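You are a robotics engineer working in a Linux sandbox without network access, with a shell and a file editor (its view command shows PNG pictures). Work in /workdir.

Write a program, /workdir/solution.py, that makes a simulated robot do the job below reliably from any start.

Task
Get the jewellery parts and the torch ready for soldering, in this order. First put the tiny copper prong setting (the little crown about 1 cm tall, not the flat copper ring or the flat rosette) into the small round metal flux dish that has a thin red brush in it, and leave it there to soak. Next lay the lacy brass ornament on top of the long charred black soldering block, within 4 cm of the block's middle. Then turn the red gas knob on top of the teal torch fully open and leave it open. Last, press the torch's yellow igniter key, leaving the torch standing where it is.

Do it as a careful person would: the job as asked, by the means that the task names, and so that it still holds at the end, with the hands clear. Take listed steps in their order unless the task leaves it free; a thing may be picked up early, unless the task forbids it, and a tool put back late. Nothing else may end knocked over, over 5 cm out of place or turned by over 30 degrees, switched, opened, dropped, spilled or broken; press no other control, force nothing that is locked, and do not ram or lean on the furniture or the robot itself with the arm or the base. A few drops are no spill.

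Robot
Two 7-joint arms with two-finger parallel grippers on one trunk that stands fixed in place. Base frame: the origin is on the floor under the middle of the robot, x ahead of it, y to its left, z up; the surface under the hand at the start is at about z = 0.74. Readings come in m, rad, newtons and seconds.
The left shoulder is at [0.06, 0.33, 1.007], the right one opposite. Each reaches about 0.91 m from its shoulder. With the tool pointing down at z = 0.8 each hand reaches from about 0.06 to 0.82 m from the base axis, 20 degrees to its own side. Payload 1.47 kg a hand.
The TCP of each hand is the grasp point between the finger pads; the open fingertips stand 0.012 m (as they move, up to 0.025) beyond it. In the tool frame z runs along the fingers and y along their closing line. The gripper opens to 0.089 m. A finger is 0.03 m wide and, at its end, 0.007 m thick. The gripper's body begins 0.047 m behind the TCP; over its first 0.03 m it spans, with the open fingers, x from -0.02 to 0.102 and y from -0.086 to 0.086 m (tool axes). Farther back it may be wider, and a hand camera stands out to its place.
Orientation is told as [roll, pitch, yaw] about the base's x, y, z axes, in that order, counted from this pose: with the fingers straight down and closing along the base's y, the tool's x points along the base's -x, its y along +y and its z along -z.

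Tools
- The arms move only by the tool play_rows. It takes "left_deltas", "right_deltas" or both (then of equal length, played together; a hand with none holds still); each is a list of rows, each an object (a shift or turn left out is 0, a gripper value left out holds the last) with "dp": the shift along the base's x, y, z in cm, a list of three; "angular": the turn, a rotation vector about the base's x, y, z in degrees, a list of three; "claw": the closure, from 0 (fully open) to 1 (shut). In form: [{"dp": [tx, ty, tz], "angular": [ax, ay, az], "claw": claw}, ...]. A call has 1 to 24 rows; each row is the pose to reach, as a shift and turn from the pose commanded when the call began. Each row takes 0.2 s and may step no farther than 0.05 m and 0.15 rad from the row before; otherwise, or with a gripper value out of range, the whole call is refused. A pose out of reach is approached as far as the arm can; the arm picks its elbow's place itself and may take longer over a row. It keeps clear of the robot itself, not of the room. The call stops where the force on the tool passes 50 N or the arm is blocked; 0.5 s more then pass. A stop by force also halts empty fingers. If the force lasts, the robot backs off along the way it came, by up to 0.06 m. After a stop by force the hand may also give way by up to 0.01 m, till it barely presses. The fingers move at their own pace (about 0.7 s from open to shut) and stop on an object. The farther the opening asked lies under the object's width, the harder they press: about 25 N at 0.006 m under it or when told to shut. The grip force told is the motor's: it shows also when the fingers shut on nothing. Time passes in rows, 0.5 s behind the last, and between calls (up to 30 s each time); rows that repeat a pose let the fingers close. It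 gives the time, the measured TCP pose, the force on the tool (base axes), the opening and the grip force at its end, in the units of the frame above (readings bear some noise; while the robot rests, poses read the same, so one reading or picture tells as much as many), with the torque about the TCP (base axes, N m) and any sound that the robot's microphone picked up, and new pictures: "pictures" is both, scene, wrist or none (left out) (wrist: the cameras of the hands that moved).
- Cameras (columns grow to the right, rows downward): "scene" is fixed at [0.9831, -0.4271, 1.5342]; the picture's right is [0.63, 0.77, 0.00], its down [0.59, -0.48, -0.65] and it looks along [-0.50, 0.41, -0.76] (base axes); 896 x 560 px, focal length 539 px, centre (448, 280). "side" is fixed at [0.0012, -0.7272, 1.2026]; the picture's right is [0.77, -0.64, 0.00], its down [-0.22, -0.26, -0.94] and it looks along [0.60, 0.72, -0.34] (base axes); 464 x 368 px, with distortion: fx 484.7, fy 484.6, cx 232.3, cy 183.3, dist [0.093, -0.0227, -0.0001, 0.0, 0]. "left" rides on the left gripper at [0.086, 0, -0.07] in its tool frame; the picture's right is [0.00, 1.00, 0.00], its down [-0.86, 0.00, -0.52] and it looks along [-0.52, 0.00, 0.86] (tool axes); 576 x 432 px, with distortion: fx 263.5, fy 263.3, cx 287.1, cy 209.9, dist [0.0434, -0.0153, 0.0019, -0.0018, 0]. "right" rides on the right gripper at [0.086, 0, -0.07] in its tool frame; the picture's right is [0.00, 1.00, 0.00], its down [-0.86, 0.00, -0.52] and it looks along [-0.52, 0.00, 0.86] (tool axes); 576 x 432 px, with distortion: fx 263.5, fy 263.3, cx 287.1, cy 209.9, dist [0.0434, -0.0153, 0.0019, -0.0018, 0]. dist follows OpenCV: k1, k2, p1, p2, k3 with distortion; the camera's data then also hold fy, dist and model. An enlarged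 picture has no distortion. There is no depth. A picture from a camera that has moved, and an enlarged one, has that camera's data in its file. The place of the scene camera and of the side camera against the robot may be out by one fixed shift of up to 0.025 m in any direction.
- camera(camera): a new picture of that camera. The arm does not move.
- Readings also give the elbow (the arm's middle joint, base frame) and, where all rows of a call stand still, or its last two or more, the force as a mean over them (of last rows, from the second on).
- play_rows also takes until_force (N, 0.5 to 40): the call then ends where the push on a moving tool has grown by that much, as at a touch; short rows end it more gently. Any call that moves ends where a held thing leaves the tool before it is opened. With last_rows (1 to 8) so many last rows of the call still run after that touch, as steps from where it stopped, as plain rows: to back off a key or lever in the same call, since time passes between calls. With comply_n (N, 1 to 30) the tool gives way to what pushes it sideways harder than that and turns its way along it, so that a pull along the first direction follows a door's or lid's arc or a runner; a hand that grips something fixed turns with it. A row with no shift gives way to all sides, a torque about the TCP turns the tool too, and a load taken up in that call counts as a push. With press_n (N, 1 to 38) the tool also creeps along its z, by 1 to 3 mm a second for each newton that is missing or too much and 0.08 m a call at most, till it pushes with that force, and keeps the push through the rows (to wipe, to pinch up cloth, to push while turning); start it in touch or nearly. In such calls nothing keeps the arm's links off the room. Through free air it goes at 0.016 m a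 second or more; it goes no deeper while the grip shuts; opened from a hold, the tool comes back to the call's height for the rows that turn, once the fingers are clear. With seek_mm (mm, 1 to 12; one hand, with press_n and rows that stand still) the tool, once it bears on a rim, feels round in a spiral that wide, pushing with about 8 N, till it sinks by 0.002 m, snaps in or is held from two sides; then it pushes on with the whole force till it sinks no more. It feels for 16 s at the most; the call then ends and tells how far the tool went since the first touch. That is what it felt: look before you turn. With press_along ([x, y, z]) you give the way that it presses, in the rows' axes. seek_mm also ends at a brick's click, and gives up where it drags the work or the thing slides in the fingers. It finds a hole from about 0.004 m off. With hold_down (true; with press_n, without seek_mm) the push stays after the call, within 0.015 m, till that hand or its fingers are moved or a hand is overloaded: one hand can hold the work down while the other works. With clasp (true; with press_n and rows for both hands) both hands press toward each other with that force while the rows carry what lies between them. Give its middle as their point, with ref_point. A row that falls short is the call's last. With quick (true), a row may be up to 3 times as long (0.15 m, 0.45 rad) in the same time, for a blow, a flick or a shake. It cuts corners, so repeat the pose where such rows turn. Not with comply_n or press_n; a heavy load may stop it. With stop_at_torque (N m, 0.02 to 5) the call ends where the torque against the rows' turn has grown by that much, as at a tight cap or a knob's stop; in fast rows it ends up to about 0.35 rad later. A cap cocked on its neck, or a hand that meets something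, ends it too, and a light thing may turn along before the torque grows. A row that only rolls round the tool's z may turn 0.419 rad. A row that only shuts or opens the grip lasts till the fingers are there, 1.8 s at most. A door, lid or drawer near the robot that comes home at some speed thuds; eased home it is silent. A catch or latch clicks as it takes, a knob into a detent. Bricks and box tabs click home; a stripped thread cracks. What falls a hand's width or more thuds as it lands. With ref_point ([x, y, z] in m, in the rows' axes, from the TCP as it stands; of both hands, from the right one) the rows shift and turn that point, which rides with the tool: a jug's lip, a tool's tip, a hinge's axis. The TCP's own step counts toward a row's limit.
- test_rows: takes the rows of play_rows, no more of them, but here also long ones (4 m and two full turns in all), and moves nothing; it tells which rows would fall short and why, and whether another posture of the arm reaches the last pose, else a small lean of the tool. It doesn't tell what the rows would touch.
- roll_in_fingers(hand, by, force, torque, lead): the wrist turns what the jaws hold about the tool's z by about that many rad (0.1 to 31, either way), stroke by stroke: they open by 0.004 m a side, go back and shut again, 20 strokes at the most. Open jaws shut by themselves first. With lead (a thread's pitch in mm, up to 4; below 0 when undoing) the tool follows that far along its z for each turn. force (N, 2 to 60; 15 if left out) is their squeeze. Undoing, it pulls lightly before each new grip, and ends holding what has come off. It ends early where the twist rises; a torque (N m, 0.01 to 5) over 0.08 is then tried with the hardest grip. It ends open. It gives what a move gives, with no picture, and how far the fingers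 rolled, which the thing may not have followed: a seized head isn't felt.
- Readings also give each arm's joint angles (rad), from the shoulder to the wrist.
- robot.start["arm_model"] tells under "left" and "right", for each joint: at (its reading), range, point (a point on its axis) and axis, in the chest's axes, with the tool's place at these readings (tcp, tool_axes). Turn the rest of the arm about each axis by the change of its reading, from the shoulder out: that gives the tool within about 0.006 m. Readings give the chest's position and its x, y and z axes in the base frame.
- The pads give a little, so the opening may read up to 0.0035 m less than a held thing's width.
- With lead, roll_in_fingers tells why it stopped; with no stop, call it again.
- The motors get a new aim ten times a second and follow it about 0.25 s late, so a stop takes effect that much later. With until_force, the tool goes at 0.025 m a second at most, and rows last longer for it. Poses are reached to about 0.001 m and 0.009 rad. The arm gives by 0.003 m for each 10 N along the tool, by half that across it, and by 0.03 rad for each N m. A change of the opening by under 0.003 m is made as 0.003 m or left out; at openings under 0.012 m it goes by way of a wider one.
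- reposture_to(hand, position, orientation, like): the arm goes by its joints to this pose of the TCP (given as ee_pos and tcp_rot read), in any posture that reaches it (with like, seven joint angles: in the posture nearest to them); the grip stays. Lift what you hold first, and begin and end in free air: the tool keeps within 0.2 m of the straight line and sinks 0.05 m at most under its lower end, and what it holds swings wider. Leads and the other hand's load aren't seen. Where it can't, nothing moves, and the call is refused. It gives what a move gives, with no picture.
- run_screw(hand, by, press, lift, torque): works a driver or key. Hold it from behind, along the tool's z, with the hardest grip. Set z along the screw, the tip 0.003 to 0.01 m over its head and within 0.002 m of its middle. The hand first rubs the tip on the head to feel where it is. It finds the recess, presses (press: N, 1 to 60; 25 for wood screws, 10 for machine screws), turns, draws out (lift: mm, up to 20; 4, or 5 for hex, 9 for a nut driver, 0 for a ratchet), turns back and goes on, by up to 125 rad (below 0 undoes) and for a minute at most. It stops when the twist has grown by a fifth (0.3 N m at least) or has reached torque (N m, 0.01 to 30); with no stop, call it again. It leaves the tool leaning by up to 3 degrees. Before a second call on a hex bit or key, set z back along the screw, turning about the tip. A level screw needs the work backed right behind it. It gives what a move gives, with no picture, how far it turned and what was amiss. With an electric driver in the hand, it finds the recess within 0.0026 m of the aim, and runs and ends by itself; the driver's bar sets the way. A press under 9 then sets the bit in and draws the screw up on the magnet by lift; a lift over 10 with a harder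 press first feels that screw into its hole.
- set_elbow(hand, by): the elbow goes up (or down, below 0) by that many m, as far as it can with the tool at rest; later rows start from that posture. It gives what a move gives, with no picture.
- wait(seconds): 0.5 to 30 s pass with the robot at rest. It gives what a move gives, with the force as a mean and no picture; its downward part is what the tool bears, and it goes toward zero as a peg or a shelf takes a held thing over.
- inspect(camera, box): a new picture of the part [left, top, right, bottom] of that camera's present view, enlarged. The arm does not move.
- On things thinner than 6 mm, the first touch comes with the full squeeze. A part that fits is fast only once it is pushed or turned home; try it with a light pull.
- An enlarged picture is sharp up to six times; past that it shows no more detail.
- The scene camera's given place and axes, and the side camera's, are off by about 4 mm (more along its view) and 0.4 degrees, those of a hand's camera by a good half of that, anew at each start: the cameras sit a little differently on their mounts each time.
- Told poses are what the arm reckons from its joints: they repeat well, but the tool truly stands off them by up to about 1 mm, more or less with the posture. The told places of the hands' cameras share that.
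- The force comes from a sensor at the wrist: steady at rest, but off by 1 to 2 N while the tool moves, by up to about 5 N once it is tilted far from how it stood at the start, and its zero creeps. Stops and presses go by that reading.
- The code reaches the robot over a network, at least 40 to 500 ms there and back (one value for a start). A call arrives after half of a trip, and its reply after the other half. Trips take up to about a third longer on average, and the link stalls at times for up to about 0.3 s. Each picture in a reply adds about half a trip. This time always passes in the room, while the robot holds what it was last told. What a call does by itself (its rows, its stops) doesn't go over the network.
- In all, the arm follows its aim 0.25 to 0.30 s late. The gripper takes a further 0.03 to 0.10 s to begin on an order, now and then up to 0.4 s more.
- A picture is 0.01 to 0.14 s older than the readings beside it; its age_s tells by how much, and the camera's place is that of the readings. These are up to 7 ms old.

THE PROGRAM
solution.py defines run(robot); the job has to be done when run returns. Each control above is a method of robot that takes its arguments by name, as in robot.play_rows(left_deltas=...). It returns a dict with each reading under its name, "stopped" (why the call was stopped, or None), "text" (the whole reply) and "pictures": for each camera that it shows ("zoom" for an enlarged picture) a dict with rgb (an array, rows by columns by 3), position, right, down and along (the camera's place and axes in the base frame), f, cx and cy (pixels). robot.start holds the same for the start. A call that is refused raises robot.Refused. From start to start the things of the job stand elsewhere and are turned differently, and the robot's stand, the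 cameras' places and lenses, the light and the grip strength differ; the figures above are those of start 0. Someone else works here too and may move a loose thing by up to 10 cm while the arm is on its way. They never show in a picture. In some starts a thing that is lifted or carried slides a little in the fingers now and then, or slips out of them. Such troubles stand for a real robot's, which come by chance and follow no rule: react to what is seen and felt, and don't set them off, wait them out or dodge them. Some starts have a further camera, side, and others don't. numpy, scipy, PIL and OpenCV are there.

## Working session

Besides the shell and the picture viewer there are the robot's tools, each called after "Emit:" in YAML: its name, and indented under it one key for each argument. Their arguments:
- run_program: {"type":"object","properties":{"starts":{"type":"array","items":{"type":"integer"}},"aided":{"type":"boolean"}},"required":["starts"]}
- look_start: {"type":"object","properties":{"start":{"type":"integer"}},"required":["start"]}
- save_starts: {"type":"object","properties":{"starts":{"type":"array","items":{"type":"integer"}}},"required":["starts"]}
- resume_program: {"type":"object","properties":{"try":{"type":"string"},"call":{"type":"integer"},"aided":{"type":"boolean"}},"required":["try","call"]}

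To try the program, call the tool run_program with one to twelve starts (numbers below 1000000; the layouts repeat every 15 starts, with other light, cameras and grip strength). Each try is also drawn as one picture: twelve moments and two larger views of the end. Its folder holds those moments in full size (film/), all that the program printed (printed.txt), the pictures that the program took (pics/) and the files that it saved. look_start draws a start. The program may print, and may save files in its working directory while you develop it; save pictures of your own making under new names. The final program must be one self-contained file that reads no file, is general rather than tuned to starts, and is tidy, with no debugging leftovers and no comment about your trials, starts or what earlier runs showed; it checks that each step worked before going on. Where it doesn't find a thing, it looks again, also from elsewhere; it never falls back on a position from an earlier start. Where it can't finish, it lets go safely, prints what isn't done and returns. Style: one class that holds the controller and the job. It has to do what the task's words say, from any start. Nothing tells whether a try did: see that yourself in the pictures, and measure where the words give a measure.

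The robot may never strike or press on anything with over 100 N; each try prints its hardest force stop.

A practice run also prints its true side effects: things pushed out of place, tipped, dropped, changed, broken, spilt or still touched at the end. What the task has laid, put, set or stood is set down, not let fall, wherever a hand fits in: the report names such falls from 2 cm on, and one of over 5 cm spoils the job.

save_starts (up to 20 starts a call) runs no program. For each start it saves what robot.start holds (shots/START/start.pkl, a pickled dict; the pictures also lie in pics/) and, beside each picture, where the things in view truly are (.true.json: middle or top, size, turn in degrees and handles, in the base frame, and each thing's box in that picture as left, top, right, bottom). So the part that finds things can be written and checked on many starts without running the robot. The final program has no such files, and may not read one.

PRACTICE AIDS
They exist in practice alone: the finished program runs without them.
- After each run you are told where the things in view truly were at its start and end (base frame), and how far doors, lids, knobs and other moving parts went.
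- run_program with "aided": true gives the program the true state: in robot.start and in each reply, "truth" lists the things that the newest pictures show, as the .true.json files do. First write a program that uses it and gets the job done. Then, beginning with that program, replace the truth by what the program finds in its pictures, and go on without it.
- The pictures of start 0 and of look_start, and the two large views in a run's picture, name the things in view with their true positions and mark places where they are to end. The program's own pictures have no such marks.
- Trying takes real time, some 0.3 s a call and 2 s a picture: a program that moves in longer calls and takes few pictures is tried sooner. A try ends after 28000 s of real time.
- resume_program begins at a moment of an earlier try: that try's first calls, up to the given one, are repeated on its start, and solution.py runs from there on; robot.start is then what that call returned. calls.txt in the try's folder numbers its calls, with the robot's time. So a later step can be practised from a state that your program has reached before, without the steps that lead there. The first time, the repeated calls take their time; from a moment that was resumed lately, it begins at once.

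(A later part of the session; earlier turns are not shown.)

```bash
cd /workdir && cat src/c_see.py src/e_search.py
```

```text
    # ---------------------------------------------------------------- seeing

    @staticmethod
    def project(view, points):
        seen = (np.asarray(points) - view['at']) @ (view['K'] @ view['axes']).T
        return seen[..., :2] / np.maximum(seen[..., 2:], 1e-6)

    @staticmethod
    def rays(view, pixels):
        pixels = np.concatenate([pixels, np.ones_like(pixels[..., :1])], axis=-1)
        return pixels @ np.linalg.inv(view['K'] @ view['axes']).T

    @staticmethod
    def corrected(view, fix):
        return dict(view, at=view['at'] + fix[:3] @ view['axes'],
                    axes=Rotation.from_rotvec(fix[3:]).as_matrix() @ view['axes'])

    @staticmethod
    def grid(middle, half, cell):
        """A level square of points; x grows with the row and y with the column."""
        steps = np.arange(-round(half / cell), round(half / cell) + 1) * cell
        return np.stack([*np.meshgrid(steps, steps, indexing='ij'), np.zeros((len(steps),) * 2)], axis=-1) + middle

    def sample(self, view, points, image=None, border=cv2.BORDER_CONSTANT):
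        pixels = self.project(view, points).astype(np.float32)
        return cv2.remap(view['rgb'] if image is None else image, pixels, None, cv2.INTER_LINEAR, borderMode=border)

    @staticmethod
    def as_view(picture):
        u, _, v = np.linalg.svd([picture['right'], picture['down'], picture['along']])
        lens = [[picture['f'], 0, picture['cx'] - 0.5], [0, picture['f'], picture['cy'] - 0.5], [0, 0, 1]]
        return {'rgb': picture['rgb'], 'at': np.array(picture['position']), 'axes': u @ v, 'K': np.array(lens)}

    def camera_mount(self, hand):
        """The hand's camera as a view in the tool's frame."""
        view, tool = self.as_view(self.now['pictures'][hand]), self.tool[hand]
        return dict(view, at=(view['at'] - self.aim[hand][:3]) @ tool, axes=view['axes'] @ tool)

    def snap(self, hand, at, half):
        """An enlarged view of what lies within half of the point."""
        mount = self.mount[hand]
        local = (at - self.aim[hand][:3]) @ self.tool[hand]
        size = np.array(mount['rgb'].shape[1::-1])
        reach = np.clip(half * mount['K'][0, 0] / np.linalg.norm(local - mount['at']), 32, size[0] / 2) * size / size[0]
        middle = np.clip(self.project(mount, local), reach, size - reach)
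        box = np.round([*(middle - reach), *(middle + reach)]).astype(int).tolist()
        view = self.as_view(self.robot.inspect(camera=hand, box=box)['pictures']['zoom'])
        view['rgb'] = np.clip(view['rgb'] / self.white[hand], 0, 255).astype(np.uint8)
        return self.corrected(view, self.fix[hand])

    def viewpoints(self, hand, at, distance, yaw, lean, shifts=((0, 0),)):
        """Poses from which the camera faces the point, lean degrees off plumb, far enough to clear the bench."""
        tool = self.upright(yaw, FREE_RAY - lean)
        ray = np.sin(np.radians(lean)) * self.heading(yaw) - np.cos(np.radians(lean)) * UP
        aside = np.array(shifts) @ [self.heading(yaw), self.heading(yaw + 90)]
        while True:
            places = at + (aside - ray) * distance - tool @ self.mount[hand]['at']
            if (places[:, 2] >= self.safe_height(places)).all():
                return [np.array([*place, yaw, FREE_RAY - lean]) for place in places]
            distance += 0.02

    def scan(self, hand, at, distance, half, twist=0, lean=FREE_RAY, sweep=0.2):
        """Looks at the point from four poses, brings the map up to date there and returns the views."""
        self.take_turn(hand)
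        at = np.array(at, float)
        yaw = self.easy_yaw(hand, at - [distance * np.sin(np.radians(lean)), 0, 0]) + SIDE[hand] * twist
        views = []
        for pose in self.viewpoints(hand, at, distance, yaw, lean, [(0, 0), (0.04, 0.125), (-0.12, 0), (0.04, -0.125)]):
            self.travel(hand, pose)
            views.append(self.snap(hand, at, half))
        self.update_map(views, min(self.top + sweep, views[0]['at'][2] - 0.1))
        return views

    def calibrate(self, hand, at):
        """Learns the colour cast of the hand's camera and how it truly sits on its mount."""
        self.take_turn(hand)
        at, views = np.array(at), []
        for twist, lean in ((120, 22), (60, 2), (0, 12)):
            self.travel(hand, self.viewpoints(hand, at, 0.35, self.easy_yaw(hand, at) + SIDE[hand] * twist, lean)[0])
            views.append(self.snap(hand, at, 0.14))
        colours = np.log(np.vstack([view['rgb'].reshape(-1, 3) for view in views]) + 5.0)
        self.white[hand] = np.exp(np.median(colours - colours.mean(axis=1, keepdims=True), axis=0))
        self.fix[hand] = self.fit_mount(views, at)

    def fit_mount(self, views, at):
        """The small shift and turn of the camera that make the rays of matching features meet."""
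        cell = 0.0005
        plane = self.grid(at, 0.13, cell)
        sift = cv2.SIFT_create(contrastThreshold=0.015)
        features = []
        for view in views:
            flat = cv2.cvtColor(self.sample(view, plane), cv2.COLOR_RGB2GRAY)
            spots, marks = sift.detectAndCompute(flat, cv2.erode((flat > 0).astype(np.uint8), np.ones((15, 15))))
            if len(spots) < 20:
                return np.zeros(6)
            features.append((plane[0, 0] + cell * np.array([[*spot.pt[::-1], 0] for spot in spots]), marks))
        pairs = []
        for i, j in itertools.combinations(range(len(views)), 2):
            matches = cv2.BFMatcher(crossCheck=True).match(features[i][1], features[j][1])
            a, b = features[i][0][[m.queryIdx for m in matches]], features[j][0][[m.trainIdx for m in matches]]
            close = np.linalg.norm(a - b, axis=1) < 0.02
            pairs.append((i, j, self.project(views[i], a[close]), self.project(views[j], b[close])))

        def gaps(fix):
            moved, out = [self.corrected(view, fix) for view in views], []
            for i, j, a, b in pairs:
                across = np.cross(self.rays(moved[i], a), self.rays(moved[j], b))
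                base = moved[j]['at'] - moved[i]['at']
                scale = np.linalg.norm(views[j]['at'] - views[i]['at']) / np.linalg.norm(base)
                out.append(across @ base / np.linalg.norm(across, axis=1) * scale)
            return np.concatenate(out)

        fix, spread = np.zeros(6), np.array([0.002] * 3 + [0.003] * 3)
        if len(gaps(fix)) < 30:
            return fix
        for tolerance in (0.004, 0.001, 0.0005, 0.0003, 0.0003):
            trust = 1 / (1 + (gaps(fix) / tolerance) ** 2)
            weights = np.sqrt(30 * trust / trust.sum()) / 0.0003
            fix = least_squares(lambda x: np.concatenate([gaps(x) * weights, x / spread]), fix, x_scale=spread).x
        return fix

    @staticmethod
    def texture(rgb):
        """Fine detail of brightness and warmth, scaled to a like strength everywhere."""
        light = np.log(rgb.astype(np.float32) + 12)
        detail = cv2.GaussianBlur(np.dstack([light.mean(axis=2), 0.75 * (light[..., 0] - light[..., 2])]), (0, 0), 0.6)
        detail -= cv2.GaussianBlur(detail, (0, 0), 3)
        return detail / np.sqrt(cv2.GaussianBlur((detail ** 2).sum(axis=2), (0, 0), 3) + 0.02 ** 2)[..., None]

    def stereo(self, views, ceiling):
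        """Sweeps level planes through the views at half size: the first of them, its points, and which are sure."""
        halve = np.array([[0.5, 0, -0.25], [0, 0.5, -0.25], [0, 0, 1]])
        views = [dict(view, rgb=cv2.resize(view['rgb'], None, fx=0.5, fy=0.5, interpolation=cv2.INTER_AREA),
                      K=halve @ view['K']) for view in views]
        first, details = views[0], [self.texture(view['rgb']) for view in views]
        rows, columns = first['rgb'].shape[:2]
        step = 1 / (first['K'][0, 0] * max(0.01, *(np.linalg.norm(view['at'] - first['at']) for view in views)))
        nearness = np.arange(1 / first['at'][2], 1 / (first['at'][2] - ceiling), step)
        back = np.linalg.inv(first['K'] @ first['axes'])
        cost = np.empty((rows, columns, len(nearness)), np.float32)
        for level, near in enumerate(nearness):
            misfits = []
            for view, detail in zip(views[1:], details[1:]):
                warp = view['K'] @ view['axes'] @ (np.eye(3) - np.outer(first['at'] - view['at'], UP * near)) @ back
                gap = np.abs(details[0] - cv2.warpPerspective(
                    detail, warp, (columns, rows), flags=cv2.INTER_LINEAR | cv2.WARP_INVERSE_MAP, borderValue=(np.nan,) * 2))
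                misfits.append(cv2.blur(np.nan_to_num(np.minimum(gap[..., 0] + gap[..., 1], 1.5), nan=0.8), (3, 3)))
            cost[..., level] = (np.sum(misfits, axis=0) - 0.7 * np.max(misfits, axis=0)) / (len(misfits) - 0.7)
        total = np.zeros_like(cost)
        for order, way in itertools.product(((0, 1, 2), (1, 0, 2)), (1, -1)):
            path = np.zeros_like(cost.transpose(order)[0])
            for costs, totals in zip(cost.transpose(order)[::way], total.transpose(order)[::way]):
                path -= path.min(axis=1, keepdims=True)
                cheapest = np.minimum(path, 1.6)
                cheapest[:, 1:] = np.minimum(cheapest[:, 1:], path[:, :-1] + 0.12)
                cheapest[:, :-1] = np.minimum(cheapest[:, :-1], path[:, 1:] + 0.12)
                path = cheapest + costs
                totals += path
        best = total.argmin(axis=2).clip(1, len(nearness) - 2)[..., None]
        smooth = cv2.blur(cost, (5, 5))
        below, here, above = (np.take_along_axis(smooth, best + k, 2)[..., 0] for k in (-1, 0, 1))
        level = best[..., 0] + np.clip((below - above) / (2 * np.maximum(np.maximum(below, above) - here, 0.02)), -0.7, 0.7)
        margin = np.where(abs(np.arange(len(nearness)) - best) > 3, total, np.inf).min(axis=2) - total.min(axis=2)
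        patches = np.where((margin > 1.5) & (here < 0.6), best[..., 0], -9).astype(np.int16)
        cv2.filterSpeckles(patches, -9, 20, 1)
        rays = self.rays(first, np.dstack(np.meshgrid(np.arange(columns), np.arange(rows))).astype(float))
        points = first['at'] - rays / (np.minimum(rays[..., 2], -0.01) * (nearness[0] + level * step))[..., None]
        return first, points, (patches >= 0) & (rays[..., 2] < -0.2)

    def update_map(self, views, ceiling):
        """Adds the views' points to the map and drops old ones that they see again or see through."""
        first, points, sure = self.stereo(views, ceiling)
        column, row = np.round(self.project(first, self.points)).astype(int).T
        seen = (column >= 0) & (column < sure.shape[1]) & (row >= 0) & (row < sure.shape[0])
        row, column = row * seen, column * seen
        lowest = np.where(ndimage.uniform_filter(sure.astype(float), 9) > 0.3, points[..., 2], np.inf)
        stale = seen & (self.points[:, 2] < ceiling) & (self.points[:, 2] > lowest[row, column] - 0.008)
        fresh = points[sure]
        fresh = fresh[(fresh[:, 2] > self.top - 0.03) & (fresh[:, 0] > 0.17) & (np.linalg.norm(fresh[:, :2], axis=1) < 1.1)]
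        self.points = np.vstack([self.points[~stale], fresh])

    # ---------------------------------------------------------------- searching

    def find(self, name, views, near, reach):
        return getattr(self, 'find_' + name)(views, np.asarray(near, float), reach)

    def hand_for(self, *places):
        """The hand that holds something, else the one that reaches the places best."""
        if self.held:
            return self.held['hand']
        return min(SIDE, key=lambda hand: max(np.hypot(*(at - SHOULDER * [1, SIDE[hand], 1])[:2]) for at in places))

    def survey(self):
        """Maps the bench, tall things first, and notes where each thing of the job seems to be."""
        for hand in SIDE:
            self.move(hand, self.shifted(hand, UP * max(0.0, self.top + 0.4 - self.aim[hand][2])), opening=FULL_OPEN)
        at = np.array([0.68, -0.08, self.top + 0.1])
        overview, tiles = (self.scan('right', at, 0.6, 0.7, lean=36, sweep=0.42), at), []
        for hand in ('left', 'right'):
            self.calibrate(hand, [0.46, SIDE[hand] * 0.14, self.top])
            for ahead, lean in TILES:
                at = np.array([ahead, SIDE[hand] * 0.18, self.top])
                tiles.append((self.scan(hand, at, 0.47, 0.29, lean=lean), at + [0.06, 0, 0]))
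        counts, edges = np.histogram(self.points[:, 2], np.arange(self.top - 0.03, self.top + 0.03, 0.0005))
        self.top = edges[ndimage.gaussian_filter1d(counts.astype(float), 3).argmax()] + 0.00025
        for name in CLOSE_LOOK:
            finds = [find for views, at in tiles + [overview] * (name == 'torch') for find in self.find(name, views, at, 0.3)]
            if finds:
                self.places[name] = max(finds, key=lambda find: find['score'])['at']

    def guesses(self, name):
        """Places worth a close look: the last known one, then finds round it, then finds all over the bench."""
        known, looks = self.places.get(name), []
        if known is not None:
            yield known, 0
            middle = known + CLOSE_LOOK[name][0] * UP
            looks = [(middle, 0.38, 0.25, twist, FREE_RAY) for twist in (0, 100)]
        for twist, aside in ((0, 0.18), (80, 0.12), (160, 0.26)):
            tiles = [(np.array([ahead, side * aside, self.top]), 0.47, 0.29, twist, FREE_RAY if twist else lean)
                     for ahead, lean in TILES for side in SIDE.values()]
            looks += sorted(tiles, key=lambda tile: 0 if known is None else np.linalg.norm(tile[0] - known))
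        for at, distance, half, twist, lean in looks:
            views = self.scan(self.hand_for(at), at, distance, half, twist, lean)
            for find in self.find(name, views, at, half + 0.02)[:2]:
                yield find['at'], min(twist, 80)

    def locate(self, name, partner=None):
        """Measures a thing from close by, with the hand that suits it and the place that it has to do with."""
        height, distance, half = CLOSE_LOOK[name]
        for guess, twist in self.guesses(name):
            hand = self.hand_for(guess, self.places.get(partner, guess))
            lean = np.interp(np.hypot(*(guess - SHOULDER * [1, SIDE[hand], 1])[:2]), [0.6, 0.7], [FREE_RAY, 20])
            views = self.scan(hand, guess + height * UP, distance, half, twist, FREE_RAY if twist else lean)
            finds = self.find(name, views, guess, 0.04)
            if finds:
                self.places[name] = finds[0]['at']
                return dict(finds[0], name=name, hand=hand)
        raise RuntimeError(f'the {name} was not found')

    def still_there(self, hand, thing):
        """Takes a last look before the hand comes down."""
        view = self.snap(hand, thing['at'] + CLOSE_LOOK[thing['name']][0] * UP, 0.07)
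        finds = self.find(thing['name'], [view], thing['at'], 0.015)
        return bool(finds) and np.linalg.norm(finds[0]['at'] - thing['at']) < 0.005
```

```bash
cd /workdir && cat src/f_job.py src/z_tail.py src/dev_log.py mk.sh
```

```text
    # ---------------------------------------------------------------- handling

    def yaws(self, hand, at, yaw, step):
        """The yaws, whole steps from this one, that the wrist takes with ease."""
        least = self.least_twist(hand, at)
        return SIDE[hand] * (least + np.arange((SIDE[hand] * yaw - least) % step, 200, step))

    def crowding(self, hand, pose, narrowest, widest, obstacles):
        """How badly the hand, its fingers moving between two openings, would crowd the obstacles at a pose."""
        x, y, z = ((obstacles - pose[:3]) @ self.axes(hand, pose)).T
        inner, outer, tip = narrowest / 2, widest / 2, self.tip(narrowest)
        # Boxes in the tool's frame, open to the back: x from, x to, |y| from, |y| to, z of the front, room wanted.
        boxes = [(-0.015, 0.015, inner, outer + 0.0075, tip, 0.004), (-0.009, 0.009, inner, outer + 0.014, tip - 0.006, 0.004),
                 (-0.015, 0.015, inner, outer + 0.034, tip - 0.042, 0.008), (-0.01, 0.01, -1, outer + 0.05, tip - 0.06, 0.008),
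                 (-0.038, 0.038, -1, 0.052, -0.047, 0.01), (-0.055, 0.105, -1, 0.02, -0.062, 0.015),
                 (-0.045, 0.045, -1, 0.045, -0.14, 0.015), (-0.07, 0.07, -1, 0.07, -0.19, 0.03)]
        lack = np.zeros(len(obstacles))
        for back, front, near, far, end, room in boxes:
            gap = np.max([back - x, x - front, near - np.abs(y), np.abs(y) - far, z - end], axis=0)
            lack = np.maximum(lack, 1 - gap / room)
        return 16 * (lack ** 3).sum()

    def obstacles(self, at, lowest, spared=0.0):
        """The map round a point, from a height up, without what stands within a radius of it."""
        peaks = self.peaks(0.002, lowest)
        apart = np.linalg.norm(peaks[:, :2] - at[:2], axis=1)
        return peaks[(apart >= spared) & (apart < np.where(peaks[:, 2] > lowest + 0.03, 0.25, 0.07))]

    def pose_at(self, hand, tips, yaw, opening):
        """The pose that has the middle of the fingertips at a point, raised so that neither is lower than that."""
        tool = self.axes(hand, np.array([*tips + 0.02 * UP, yaw, 0]))
        return np.array([*tips - self.tip(opening) * tool[:, 2] + abs(tool[2, 1]) * opening / 2 * UP, yaw, 0])

    def hover(self, hand, pose, opening=None):
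        return self.travel(hand, [*pose[:2], max(pose[2] + 0.075, self.safe_height(pose)), *pose[3:]], opening)

    def lower(self, hand, pose, beyond):
        """Comes down by feel to a pose and at most this far past it; returns how far over the pose it ended."""
        for _ in range(2):
            if self.aim[hand][2] > pose[2] + 0.016:
                self.move(hand, pose + [0, 0, 0.014, 0, 0], step=0.005, until_force=4)
            self.move(hand, pose - [0, 0, beyond, 0, 0], step=0.002, until_force=3)
            if self.aim[hand][2] < pose[2] + 0.005 or (self.held and not self.holding()):
                break
        return self.aim[hand][2] - pose[2]

    def rise(self, hand, by=0.04):
        self.move(hand, self.shifted(hand, by * UP), step=0.015)

    def holding(self):
        """Tells whether the thing is still in the fingers; a lost one will be looked for under the hand."""
        if self.held and self.width(self.held['hand']) < GRIPS[self.held['name']]['hold'] + 0.003:
            self.places[self.held['name']] = np.array([*self.aim[self.held['hand']][:2], self.top])
            self.tumbled, self.held = True, None
        return bool(self.held)

    def plan_grasp(self, thing, failed):
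        """The roomiest way to take a thing, away from the yaws that have failed."""
        hand, at, grip = thing['hand'], thing['at'], GRIPS[thing['name']]
        obstacles, options = self.obstacles(at, at[2] + 0.004, grip['radius']), []
        for yaw, offset in itertools.product(self.yaws(hand, at, thing['yaw'], grip['step']), np.arange(-0.009, 0.01, 0.003)):
            pose = self.pose_at(hand, at + offset * self.heading(yaw) + grip['tips'] * UP, yaw, grip['width'])
            cost = (self.crowding(hand, pose, grip['width'], grip['open'], obstacles) + 0.5 * (1000 * offset) ** 2
                    + 0.1 * abs(SIDE[hand] * yaw - 60) + 3000 * abs(self.axes(hand, pose)[2, 1])
                    + 1000 * sum(abs((yaw - bad + 90) % 180 - 90) < 20 for bad in failed))
            options.append((cost, pose))
        return min(options, key=lambda option: option[0])[1]

    def pick(self, thing, failed):
        hand, grip = thing['hand'], GRIPS[thing['name']]
        pose = self.plan_grasp(thing, failed)
        if not (self.hover(hand, pose, grip['open']) and self.still_there(hand, thing)):
            return False
        # The setting is so low that the fingertips feel for the bench beside it.
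        if self.lower(hand, pose, 0.008 if thing['name'] == 'setting' else 0.0) < 0.005:
            if self.now['stopped']:
                self.rise(hand, grip['tips'])
            if -0.005 < self.grip(hand, grip['hold']) - grip['width'] < 0.006:
                offset = (thing['at'] - self.aim[hand][:3]) @ self.tool[hand]
                self.held = {'name': thing['name'], 'hand': hand, 'from': self.aim[hand].copy(),
                             'offset': offset, 'turn': thing['yaw'] - pose[3]}
                self.rise(hand)
                return self.holding()
            self.grip(hand, grip['open'])
        failed.append(pose[3])
        self.rise(hand, 0.06)
        return False

    def plan_release(self, place):
        """The pose at which the held thing stands where it belongs."""
        hand, grip, options = self.held['hand'], GRIPS[self.held['name']], []
        if place['name'] == 'dish':
            floor = place['at'] + DISH_FLOOR * UP
            # Glare spoils the map inside the dish, so its sloping wall and the brush are put in by their measures.
            wall = [floor + radius * self.heading(yaw) + (radius - 0.018) * UP
                    for radius in (0.022, 0.027, 0.032) for yaw in range(0, 360, 12)]
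            brush = [floor + radius * self.heading(place['yaw']) + (0.003 + radius / 2) * UP
                     for radius in np.linspace(0, 0.05, 150)]
            obstacles = np.vstack([self.obstacles(floor, floor[2] + 0.006, 0.04), wall, brush])
            spots = [(floor - away * self.heading(place['yaw'] + turn), yaw, 60000 * (0.009 - away) + abs(turn))
                     for away in (0.003, 0.006, 0.009) for turn in (-30, 0, 30)
                     for yaw in self.yaws(hand, floor, place['yaw'], 15)]
        else:
            obstacles = self.obstacles(place['at'], place['at'][2] + 0.012)
            spots = [(place['at'] - 0.006 * self.heading(yaw + self.held['turn']), yaw,
                      1000 * abs(np.sin(np.radians(yaw + self.held['turn'] - place['yaw']))))
                     for yaw in self.yaws(hand, place['at'], place['yaw'] - self.held['turn'], 15)]
        for at, yaw, cost in spots:
            pose = np.array([*at - self.axes(hand, np.array([*at + 0.025 * UP, yaw, 0])) @ self.held['offset'], yaw, 0])
            cost += self.crowding(hand, pose, grip['width'], grip['open'] - 0.004, obstacles) + 0.1 * abs(yaw - self.aim[hand][3])
            options.append((cost, pose))
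        return min(options, key=lambda option: option[0])[1]

    def release(self):
        hand, grip = self.held['hand'], GRIPS[self.held['name']]
        self.rise(hand, 0.0015)
        self.held = None
        self.grip(hand, self.width(hand) + 0.008)
        self.rise(hand, 0.05)

    def put(self, place):
        """Sets the held thing down by feel; tells whether it went where it belongs."""
        name, hand = self.held['name'], self.held['hand']
        for _ in range(4):
            pose = self.plan_release(place)
            arrived = self.hover(hand, pose)
            if not self.holding():
                return False
            if arrived and (place['name'] == 'block' or self.still_there(hand, place)):
                over = self.lower(hand, pose, 0.008)
                if not self.holding():
                    return False
                if self.now['stopped'] and over < 0.011:
                    self.places[name] = self.aim[hand][:3] + self.tool[hand] @ self.held['offset']
                    self.release()
                    return True
                self.rise(hand, 0.06)
            place = self.locate(place['name'])
            if not self.holding():
                return False
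        raise RuntimeError(f'the {name} could not be set down on the {place["name"]}')

    def transfer(self, name, goal, within, heights):
        """Takes a thing to its goal until a fresh look shows it near the goal's middle and at the right height."""
        failed, set_down = [], False
        for _ in range(9):
            place = self.locate(goal, name)
            thing = self.locate(name, goal)
            *aside, over = thing['at'] - place['at']
            if set_down and np.hypot(*aside) < within and heights[0] < over < heights[1]:
                return
            set_down = self.pick(thing, failed) and self.put(place)
        raise RuntimeError(f'the {name} did not get to the {goal}')

    # ---------------------------------------------------------------- the job

    def soak_setting(self):
        self.transfer('setting', 'dish', 0.026, (0.005, 0.03))

    def lay_ornament(self):
        self.transfer('ornament', 'block', 0.026, (-0.009, 0.009))

    def open_gas(self):
        """Turns the knob a little past its travel, until its ridge shows it at the stop."""
        for _ in range(5):
            torch = self.locate('torch')
            if torch['open'] > KNOB_TRAVEL - 5:
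                return torch
            hand, turn = torch['hand'], KNOB_TRAVEL + 8 - max(0.0, torch['open'])
            tips = torch['at'] + (KNOB_HEIGHT - 0.0045) * UP
            obstacles = self.obstacles(tips, tips[2] + 0.02, 0.03)
            options = []
            for yaw in self.yaws(hand, tips, 0, 15) - turn * (hand == 'right'):
                pose = self.pose_at(hand, tips, yaw, 0.022)
                crowding = sum(self.crowding(hand, pose + [0, 0, 0, part, 0], 0.022, 0.04, obstacles)
                               for part in np.linspace(0, turn, 9))
                options.append((crowding + abs(yaw), pose))
            pose = min(options, key=lambda option: option[0])[1]
            if self.hover(hand, pose, 0.04) and self.still_there(hand, torch):
                if self.lower(hand, pose, 0.0) < 0.004 and abs(self.grip(hand, 0.016) - 0.022) < 0.003:
                    self.move(hand, self.aim[hand] + [0, 0, 0, turn, 0])
                self.grip(hand, 0.04)
                self.rise(hand, 0.05)
        raise RuntimeError('the gas knob did not open fully')

    def pinch_key(self, torch):
        """Presses the key with one finger while the other backs the torch's head; tells whether it clicked."""
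        hand, inward = torch['hand'], -self.heading(torch['yaw'])
        middle = torch['at'] + (KNOB_HEIGHT - 0.019) * UP - 0.004 * inward
        obstacles, options = self.obstacles(middle, middle[2] - 0.04, 0.075), []
        for yaw in SIDE[hand] * np.arange((SIDE[hand] * (torch['yaw'] + 90) - 40) % 180 + 40, 300, 180):
            tool = self.upright(yaw, 50)
            pose = np.array([*middle - 0.025 * tool[:, 0] + 0.002 * tool[:, 2], yaw, 50])
            stretch = np.linalg.norm(pose[:3] - 0.25 * tool[:, 2] - SHOULDER * [1, SIDE[hand], 1])
            options.append((self.crowding(hand, pose, 0.048, 0.072, obstacles) + 1000 * stretch, pose))
        pose = min(options, key=lambda option: option[0])[1]
        before = pose - [*0.07 * self.upright(*pose[3:])[:, 2], 0, 0]
        above = np.array([*before[:2], max(before[2] + 0.04, self.safe_height(before)), pose[3], 0])
        clicked = False
        if self.travel(hand, above, 0.072) and self.move(hand, above + [0, 0, 0, 0, 50], before):
            if self.still_there(hand, torch) and self.move(hand, pose, step=0.005, until_force=4):
                self.grip(hand, 0.056)
                self.play(hand, [self.shifted(hand, 0.0025 * inward)] * 5, 0.042)
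                clicked = 'click' in self.now['text'] or 0.044 < self.width(hand) < 0.049
                self.play(hand, [pose] * 4, 0.072)
            self.move(hand, before, step=0.015)
        self.move(hand, [*above[:4], self.aim[hand][4]], above)
        return clicked

    def light_torch(self):
        for _ in range(4):
            if self.pinch_key(self.open_gas()):
                if self.locate('torch')['open'] < KNOB_TRAVEL - 8:
                    continue
                return
        raise RuntimeError('the igniter key did not click')

    def clear_hands(self):
        """Sets back whatever is still held, and takes both hands away from the bench."""
        if self.holding():
            hand = self.held['hand']
            self.hover(hand, self.held['from'])
            self.lower(hand, self.held['from'], 0.04)
            if self.holding():
                self.release()
        for hand in sorted(SIDE, key=lambda hand: self.aim[hand][2]):
            self.park(hand)

    def work(self):
        steps = [('look over the bench', self.survey),
                 ('put the prong setting into the flux dish', self.soak_setting),
                 ('lay the ornament on the soldering block', self.lay_ornament),
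                 ('open the gas knob', self.open_gas),
                 ('press the igniter key', self.light_torch)]
        for done, (_, step) in enumerate(steps):
            try:
                step()
            except (RuntimeError, self.robot.Refused) as trouble:
                print(f'Stopped because {trouble}. Not done:', '; '.join(name for name, _ in steps[done:]))
                break
        self.clear_hands()


def run(robot):
    SolderingPrep(robot).work()

import json,time
class Dev(SolderingPrep):
    tag='survey'; log=[]; n=0
    def say(self,*a): print('%5.0f'%self.now['time'],'c%d'%self.n,*a)
    def snap(self,hand,at,half):
        self.n+=1
        self.log.append([self.tag,hand,self.fix[hand].tolist(),self.white[hand].tolist(),list(map(float,at))]); return super().snap(hand,at,half)
    def scan(self,hand,at,*a,**k):
        self.tag='%s%d'%(self.tag.rstrip('0123456789'),len(self.log)); return super().scan(hand,at,*a,**k)
    def calibrate(self,hand,at):
        self.tag='cal'+hand; super().calibrate(hand,at); self.tag='survey'
    def locate(self,name,partner=None):
        self.tag=name; n=len(self.log); f=super().locate(name,partner)
        self.say('L',name,f['hand'][0],'%.2f'%f['score'],f['at'].round(4),'%.0f'%f['yaw'],*['%s=%.0f'%(k,f[k]) for k in('tilt','open') if f.get(k)],*(['pics %d-%d'%(n,len(self.log))] if len(self.log)-n>4 else [])); return f
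    def still_there(self,hand,thing):
        self.tag='hover%s%d'%(thing['name'],len(self.log)); ok=super().still_there(hand,thing)
        if not ok: self.say('NOT THERE',thing['name'],self.tag)
        return ok
    def lower(self,hand,pose,beyond):
        o=super().lower(hand,pose,beyond); self.say('lower',pose.round(3),'over %.4f'%o,'touch' if self.now['stopped'] else '','F',self.now[hand+'_contact_force'][2]); return o
    def grip(self,hand,opening):
        w=super().grip(hand,opening)
        if abs(w-opening)>0.002: self.say('grip %.3f -> %.4f'%(opening,w))
        return w
    def play(self,hand,poses,*a,**k):
        self.n+=1; ok=super().play(hand,poses,*a,**k)
        heard=[x for x in self.now['text'].split('\n') if x.startswith('heard')]
        if heard: self.say(heard,'w',self.width(hand))
        if not ok and not ('until_force' in k and self.now['stopped']): self.say('SHORT',hand,np.round(poses[-1],3),self.aim[hand].round(3),self.now['stopped'],np.round(self.now[hand+'_joint angles'],2))
        return ok
def run(robot):
    np.set_printoptions(suppress=True)
    b=Dev(robot)
    try: b.work()
    finally: json.dump(dict(log=b.log,top=b.top),open('tags.json','w'))
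#!/bin/sh
cd /workdir
cat src/a_*.py src/b_*.py src/c_*.py src/d_f*.py src/e_*.py src/f_*.py > /tmp/body.py
cat /tmp/body.py src/z_tail.py > main.py
if [ "$1" = final ]; then cp main.py solution.py; else cat /tmp/body.py src/dev_log.py > solution.py; fi
python3 -c "import solution"
```

```bash
cd /workdir && cat src/d_find.py
```

```text
    # ---------------------------------------------------------------- finding
    # A finder takes views, a point and how far round it to search. It returns its finds, the best first:
    # dicts with score, at (the middle of the thing's underside) and, where it has one, yaw.

    @staticmethod
    def tones(rgb):
        """Lightness, redness and yellowness, each on a log scale."""
        red, green, blue = np.moveaxis(np.log(rgb.astype(np.float32) + 15), -1, 0)
        return (red + green + blue) / 3, red - green, green - blue

    def olive(self, rgb):
        _, red, yellow = self.tones(rgb)
        return np.clip(np.minimum(yellow, 1 - yellow) - 2 * np.maximum(np.maximum(red - 0.03, -red), 0), 0, 0.3) / 0.3

    @staticmethod
    def blur(image, spread, cell):
        return cv2.GaussianBlur(image, (0, 0), spread / cell)

    @staticmethod
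    def band(image, inner, outer, cell):
        """The image's mean over a ring round each pixel."""
        steps = np.arange(-int(outer / cell) - 1, int(outer / cell) + 2)
        radius = np.hypot(steps[:, None], steps)
        ring = np.clip(np.minimum(radius - inner / cell, outer / cell - radius) + 0.5, 0, 1).astype(np.float32)
        return cv2.filter2D(image.astype(np.float32), -1, ring / ring.sum())

    def ridge(self, light, radius, cell):
        """How much of a circle round each pixel runs along a thin bright line."""
        thin = self.blur(light, 0.0005, cell) - self.blur(light, 0.002, cell)
        return self.band(np.tanh(thin / 0.05), radius - 0.0006, radius + 0.0006, cell)

    def bearing(self, views, middle, inner, outer, strength):
        """The direction from a point in which a colour lies, and how strongly it shows there."""
        ways = np.array([self.heading(yaw) for yaw in range(0, 360, 3)])
        ring = middle + ways[:, None] * np.linspace(inner, outer, 12)[:, None]
        shows = np.mean([strength(self.sample(view, ring)).mean(axis=1) for view in views], axis=0)
        x, y, _ = (shows * (ways @ ways[ndimage.gaussian_filter1d(shows, 4, mode='wrap').argmax()] > 0.5)) @ ways
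        return np.degrees(np.arctan2(y, x)), shows.max()

    def levels(self, views, near, reach, span):
        """The heights at which to try a thing's underside; one view can only confirm a known height."""
        if len(views) == 1:
            return [near[2]]
        return self.top + (np.arange(0, span, 0.009) if reach > 0.05 else np.arange(-0.004, span, 0.002))

    def best_places(self, views, near, reach, rise, span, rate, least):
        """Rates the views as flattened onto levels that lie rise over the underside, and returns the peaks."""
        cell = 0.001 if reach > 0.05 else 0.0005
        plane, levels, scores = self.grid([*near[:2], rise], reach + 0.04, cell), self.levels(views, near, reach, span), []
        for level in levels:
            total, count = 0, 0
            for view in views:
                seen = self.sample(view, plane + level * UP, np.ones(view['rgb'].shape[:2], np.float32))
                flat = self.sample(view, plane + level * UP, border=cv2.BORDER_REPLICATE)
                total, count = total + seen * rate(flat, cell), count + seen
            scores.append(total / np.maximum(count, min(2, len(views))))
        best = np.max(scores, axis=0)
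        peaks = (best > least) & (best == ndimage.maximum_filter(best, int(0.05 / cell)))
        peaks &= np.abs(plane - near)[..., :2].max(axis=2) <= reach
        finds = [{'score': score, 'at': np.array([*at[:2], levels[level]])}
                 for score, at, level in zip(best[peaks], plane[peaks], np.argmax(scores, axis=0)[peaks])]
        return sorted(finds, key=lambda find: -find['score'])

    def find_dish(self, views, near, reach):
        """A bright rim round an olive lining, with a red brush across it; yaw points to the brush."""
        def rate(flat, cell):
            olive, (light, red, _) = self.olive(flat), self.tones(flat)
            lining = self.band(olive, 0.022, 0.029, cell) - self.band(olive, 0.034, 0.039, cell)
            brush = np.clip(self.band(red > 0.3, 0.02, 0.04, cell) / 0.005, 0, 1)
            return np.clip(lining / 0.6, 0, 1) * (0.8 + 0.2 * brush) * self.ridge(light, 0.0323, cell)

        finds = self.best_places(views, near, reach, 0.03, 0.012, rate, 0.4)
        for find in finds:
            find['yaw'], _ = self.bearing(views, find['at'] + 0.03 * UP, 0.024, 0.036, lambda rgb: self.tones(rgb)[1] > 0.3)
        return finds

    def find_ornament(self, views, near, reach):
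        """A thin olive ring filled with fretwork; its yaw points to the leaves that stand out from it."""
        def rate(flat, cell):
            olive, light = self.olive(flat), self.tones(flat)[0]
            fret = np.minimum(np.abs(self.blur(light, 0.0008, cell) - self.blur(light, 0.003, cell)), 0.1)
            lacy = np.clip(self.band(fret * olive, -1, 0.02, cell) / 0.02, 0, 1)
            return lacy * self.ridge(light + olive / 3, 0.0222, cell)

        finds = self.best_places(views, near, reach, 0.016, 0.042, rate, 0.45)
        for find in finds:
            find['yaw'], _ = self.bearing(views, find['at'] + 0.008 * UP, 0.029, 0.038, self.olive)
        return finds

    def find_torch(self, views, near, reach):
        """A red disc high up with a yellow key beside it; yaw points to the key, open is the knob's angle."""
        def rate(flat, cell):
            red = np.clip((self.tones(flat)[1] - 0.3) / 0.3, 0, 1)
            return self.band(red, -1, 0.011, cell) - self.band(red, 0.0115, 0.019, cell)

        def yellow(rgb):
            return np.clip((self.tones(rgb)[2] - 0.75) / 0.25, 0, 1)

        finds = self.best_places(views, near, reach, KNOB_HEIGHT, 0.012, rate, 0.45)
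        for find in finds:
            knob = find['at'] + KNOB_HEIGHT * UP
            find['yaw'], find['key'] = self.bearing(views, knob - 0.032 * UP, 0.022, 0.034, yellow)
            face, grain = self.grid(knob + 0.003 * UP, 0.007, 0.00025), 0
            for view in views:
                along_x, along_y = np.gradient(self.blur(self.tones(self.sample(view, face))[0], 1, 1))
                grain += ((along_x + 1j * along_y)[np.linalg.norm(face - knob, axis=2) < 0.0076] ** 2).sum()
            find['open'] = (np.degrees(np.angle(grain)) / 2 + 90 - find['yaw'] + 30) % 180 - 30
        return [find for find in finds if find['key'] > 0.15]

    def height_map(self, middle, half, cell):
        """The mean height of the map's points in each cell of grid(middle, half, cell); NaN where there are none."""
        edges = (np.arange(-round(half / cell), round(half / cell) + 2) - 0.5) * cell
        x, y, z = (self.points - [*middle[:2], 0]).T
        count, total = (np.histogram2d(x, y, edges, weights=weights)[0] for weights in (None, z))
        return np.where(count > 0, total / np.maximum(count, 1), np.nan)

    def find_block(self, views, near, reach):
        """A long, dark, flat bar that stands clear of what is round it."""
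        cell, length, width = 0.004, 0.35, 0.058
        plane = self.grid(near, reach + 0.22, cell)
        plane[..., 2] = self.height_map(near, reach + 0.22, cell)
        known = np.isfinite(plane[..., 2])
        raised = np.abs(plane[..., 2] - self.top - 0.034) < 0.009
        vote = np.where(known, 2.0 * raised - 1, 0).astype(np.float32)
        offsets, best = self.grid([0, 0, 0], 0.21, cell), (0.5,)
        for yaw in range(0, 180, 3):
            along, across = np.abs(offsets @ self.heading(yaw)), np.abs(offsets @ self.heading(yaw + 90))
            inside = (along < length / 2) & (across < width / 2)
            around = (along < length / 2 + 0.025) & (across < width / 2 + 0.025) & ~inside
            scores = cv2.filter2D(vote, -1, (0.6 * inside / inside.sum() - 0.4 * around / around.sum()).astype(np.float32))
            if scores.max() > best[0]:
                best = (scores.max(), yaw, plane.reshape(-1, 3)[scores.argmax(), :2])
        if len(best) == 1:
            return []
        score, yaw, middle = best
        ways = np.array([self.heading(yaw)[:2], self.heading(yaw + 90)[:2]])
        face = plane[raised & (np.abs((plane[..., :2] - middle) @ ways.T) < [length / 2 + 0.02, width / 2 + 0.015]).all(axis=2)]
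        ways = np.linalg.svd(face[:, :2] - face[:, :2].mean(axis=0), full_matrices=False)[2]
        ways[1] *= np.sign(ways[1] @ (middle - views[0]['at'][:2]))
        ends, near_edge = np.percentile(face[:, :2] @ ways[0], [2, 98]), np.percentile(face[:, :2] @ ways[1], 2)
        at = np.array([*[ends.mean(), near_edge + width / 2] @ ways, np.median(face[:, 2])])
        dark = np.percentile(self.sample(views[0], face[None]), 30) < np.median(views[0]['rgb'])
        if not dark or np.abs(at - near)[:2].max() > reach:
            return []
        return [{'score': score, 'at': at, 'yaw': np.degrees(np.arctan2(ways[0, 1], ways[0, 0]))}]

    def draw_setting(self, turn, ray, cell, size):
        """How the setting, a square basket with four prongs, looks along a ray when flattened onto its mid-level."""
        def corner(number, height):
            return [0.005 * (1, -1, -1, 1)[number % 4], 0.005 * (1, 1, -1, -1)[number % 4], height - 0.0045]

        def copper(light):
            return 1.18 * light, 0.91 * light, 0.775 * light

        parts = []
        for k in range(4):
            parts += [([corner(k, 0.0005), corner(k + 1, 0.0005), corner(k + 1, 0.0062), corner(k, 0.0062)], (52, 22, 22), 0),
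                      ([corner(k, 0.0005), corner(k + 1, 0.0005)], copper(100), 0.00046),
                      ([corner(k, 0.0062), corner(k + 1, 0.0062)], copper(205), 0.00046),
                      ([corner(k, 0), corner(k, 0.0085)], copper(100), 0.0005),
                      ([corner(k, 0.009)] * 2, copper(215), 0.0007)]
        parts = sorted(((turn.apply(points), colour, radius) for points, colour, radius in parts),
                       key=lambda part: 3 * part[2] - part[0].mean(axis=0) @ ray)
        flat = Rotation.from_euler('z', turn.as_euler('xyz')[2])
        shadow = flat.apply([corner(k, 0) for k in range(4)]) * [1.2, 1.2, 1]
        canvas = np.full((3 * size, 3 * size, 3), (100, 95, 95), np.uint8)
        for points, colour, radius in [(shadow, (60, 57, 57), 0)] + parts:
            points = points[:, :2] - points[:, 2:] * ray[:2] / ray[2]
            pixels = np.round(16 * (points[:, ::-1] * 3 / cell + (3 * size - 1) / 2)).astype(np.int32)
            if radius:
                cv2.line(canvas, tuple(pixels[0]), tuple(pixels[1]), colour, max(1, round(6 * radius / cell)), cv2.LINE_8, 4)
            else:
                cv2.fillConvexPoly(canvas, pixels, colour, cv2.LINE_8, 4)
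        return cv2.resize(canvas, (size, size), interpolation=cv2.INTER_AREA)

    def match_setting(self, views, near, reach, levels, postures, cell):
        """The place and posture (tilt, yaw) near the point at which drawings of the setting fit the views best."""
        def detail(rgb):
            light, red, yellow = self.tones(rgb)
            both = np.dstack([light, 2 * red + yellow])
            return both - self.blur(both, 0.003, cell)

        margin = round(0.0088 / cell)
        plane = self.grid([*near[:2], 0.0048], margin * cell + reach, cell)
        flats = [[detail(self.sample(view, plane + level * UP, border=cv2.BORDER_REPLICATE)) for view in views]
                 for level in levels]
        best = {'score': -1}
        for tilt, yaw in postures:
            turn, drawings = Rotation.from_euler('xz', [tilt, yaw], degrees=True), []
            for view in views:
                distance = np.linalg.norm(near - view['at'])
                drawing = self.draw_setting(turn, (near - view['at']) / distance, cell, 2 * margin + 1)
                drawings.append(detail(self.blur(drawing, max(cell / 2, 0.7 * distance / view['K'][0, 0]), cell)))
            for level, layer in zip(levels, flats):
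                scores = np.mean([cv2.matchTemplate(*pair, cv2.TM_CCOEFF_NORMED) for pair in zip(layer, drawings)], axis=0)
                row, column = np.unravel_index(scores.argmax(), scores.shape)
                if scores[row, column] > best['score']:
                    at = np.array([*plane[row + margin, column + margin, :2], level])
                    best = {'score': scores[row, column], 'at': at, 'tilt': tilt, 'yaw': yaw}
        return best

    def find_setting(self, views, near, reach):
        """The copper basket, standing or, once it has slipped from the fingers, lying any way."""
        postures = [(0, yaw) for yaw in range(0, 90, 10)]
        if self.tumbled:
            postures += [(90, yaw) for yaw in range(0, 360, 15)] + [(180, yaw) for yaw in range(0, 90, 15)]
        if reach > 0.05:
            patches = self.grid([*near[:2], self.top], reach - 0.03, 0.06).reshape(-1, 3)
            size = views[0]['rgb'].shape[1::-1]
            patches = patches[(np.abs(self.project(views[0], patches) / size - 0.5) < 0.56).all(axis=1)]
            finds = [self.match_setting(views[:1], patch, 0.03, [self.top], postures, 0.0005) for patch in patches]
            finds = sorted(finds, key=lambda find: -find['score'])[:4]
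        else:
            finds = [self.match_setting(views, near, reach, self.levels(views, near, reach, 0.04)[::2], postures, 0.0005)]
        for k, find in enumerate(finds):
            levels = self.levels(views, find['at'], 0, 0.04)
            if reach <= 0.05:
                levels = [level for level in levels if abs(level - find['at'][2]) < 0.005]
            postures = [(find['tilt'], find['yaw'] + turn) for turn in (-6, -3, 0, 3, 6)]
            finds[k] = self.match_setting(views, find['at'], 0.02 if reach > 0.05 else 0.003, levels, postures, 0.0003 + 0.0002 * (reach > 0.05))
        return sorted((find for find in finds if find['score'] > 0.5), key=lambda find: -find['score'])
```

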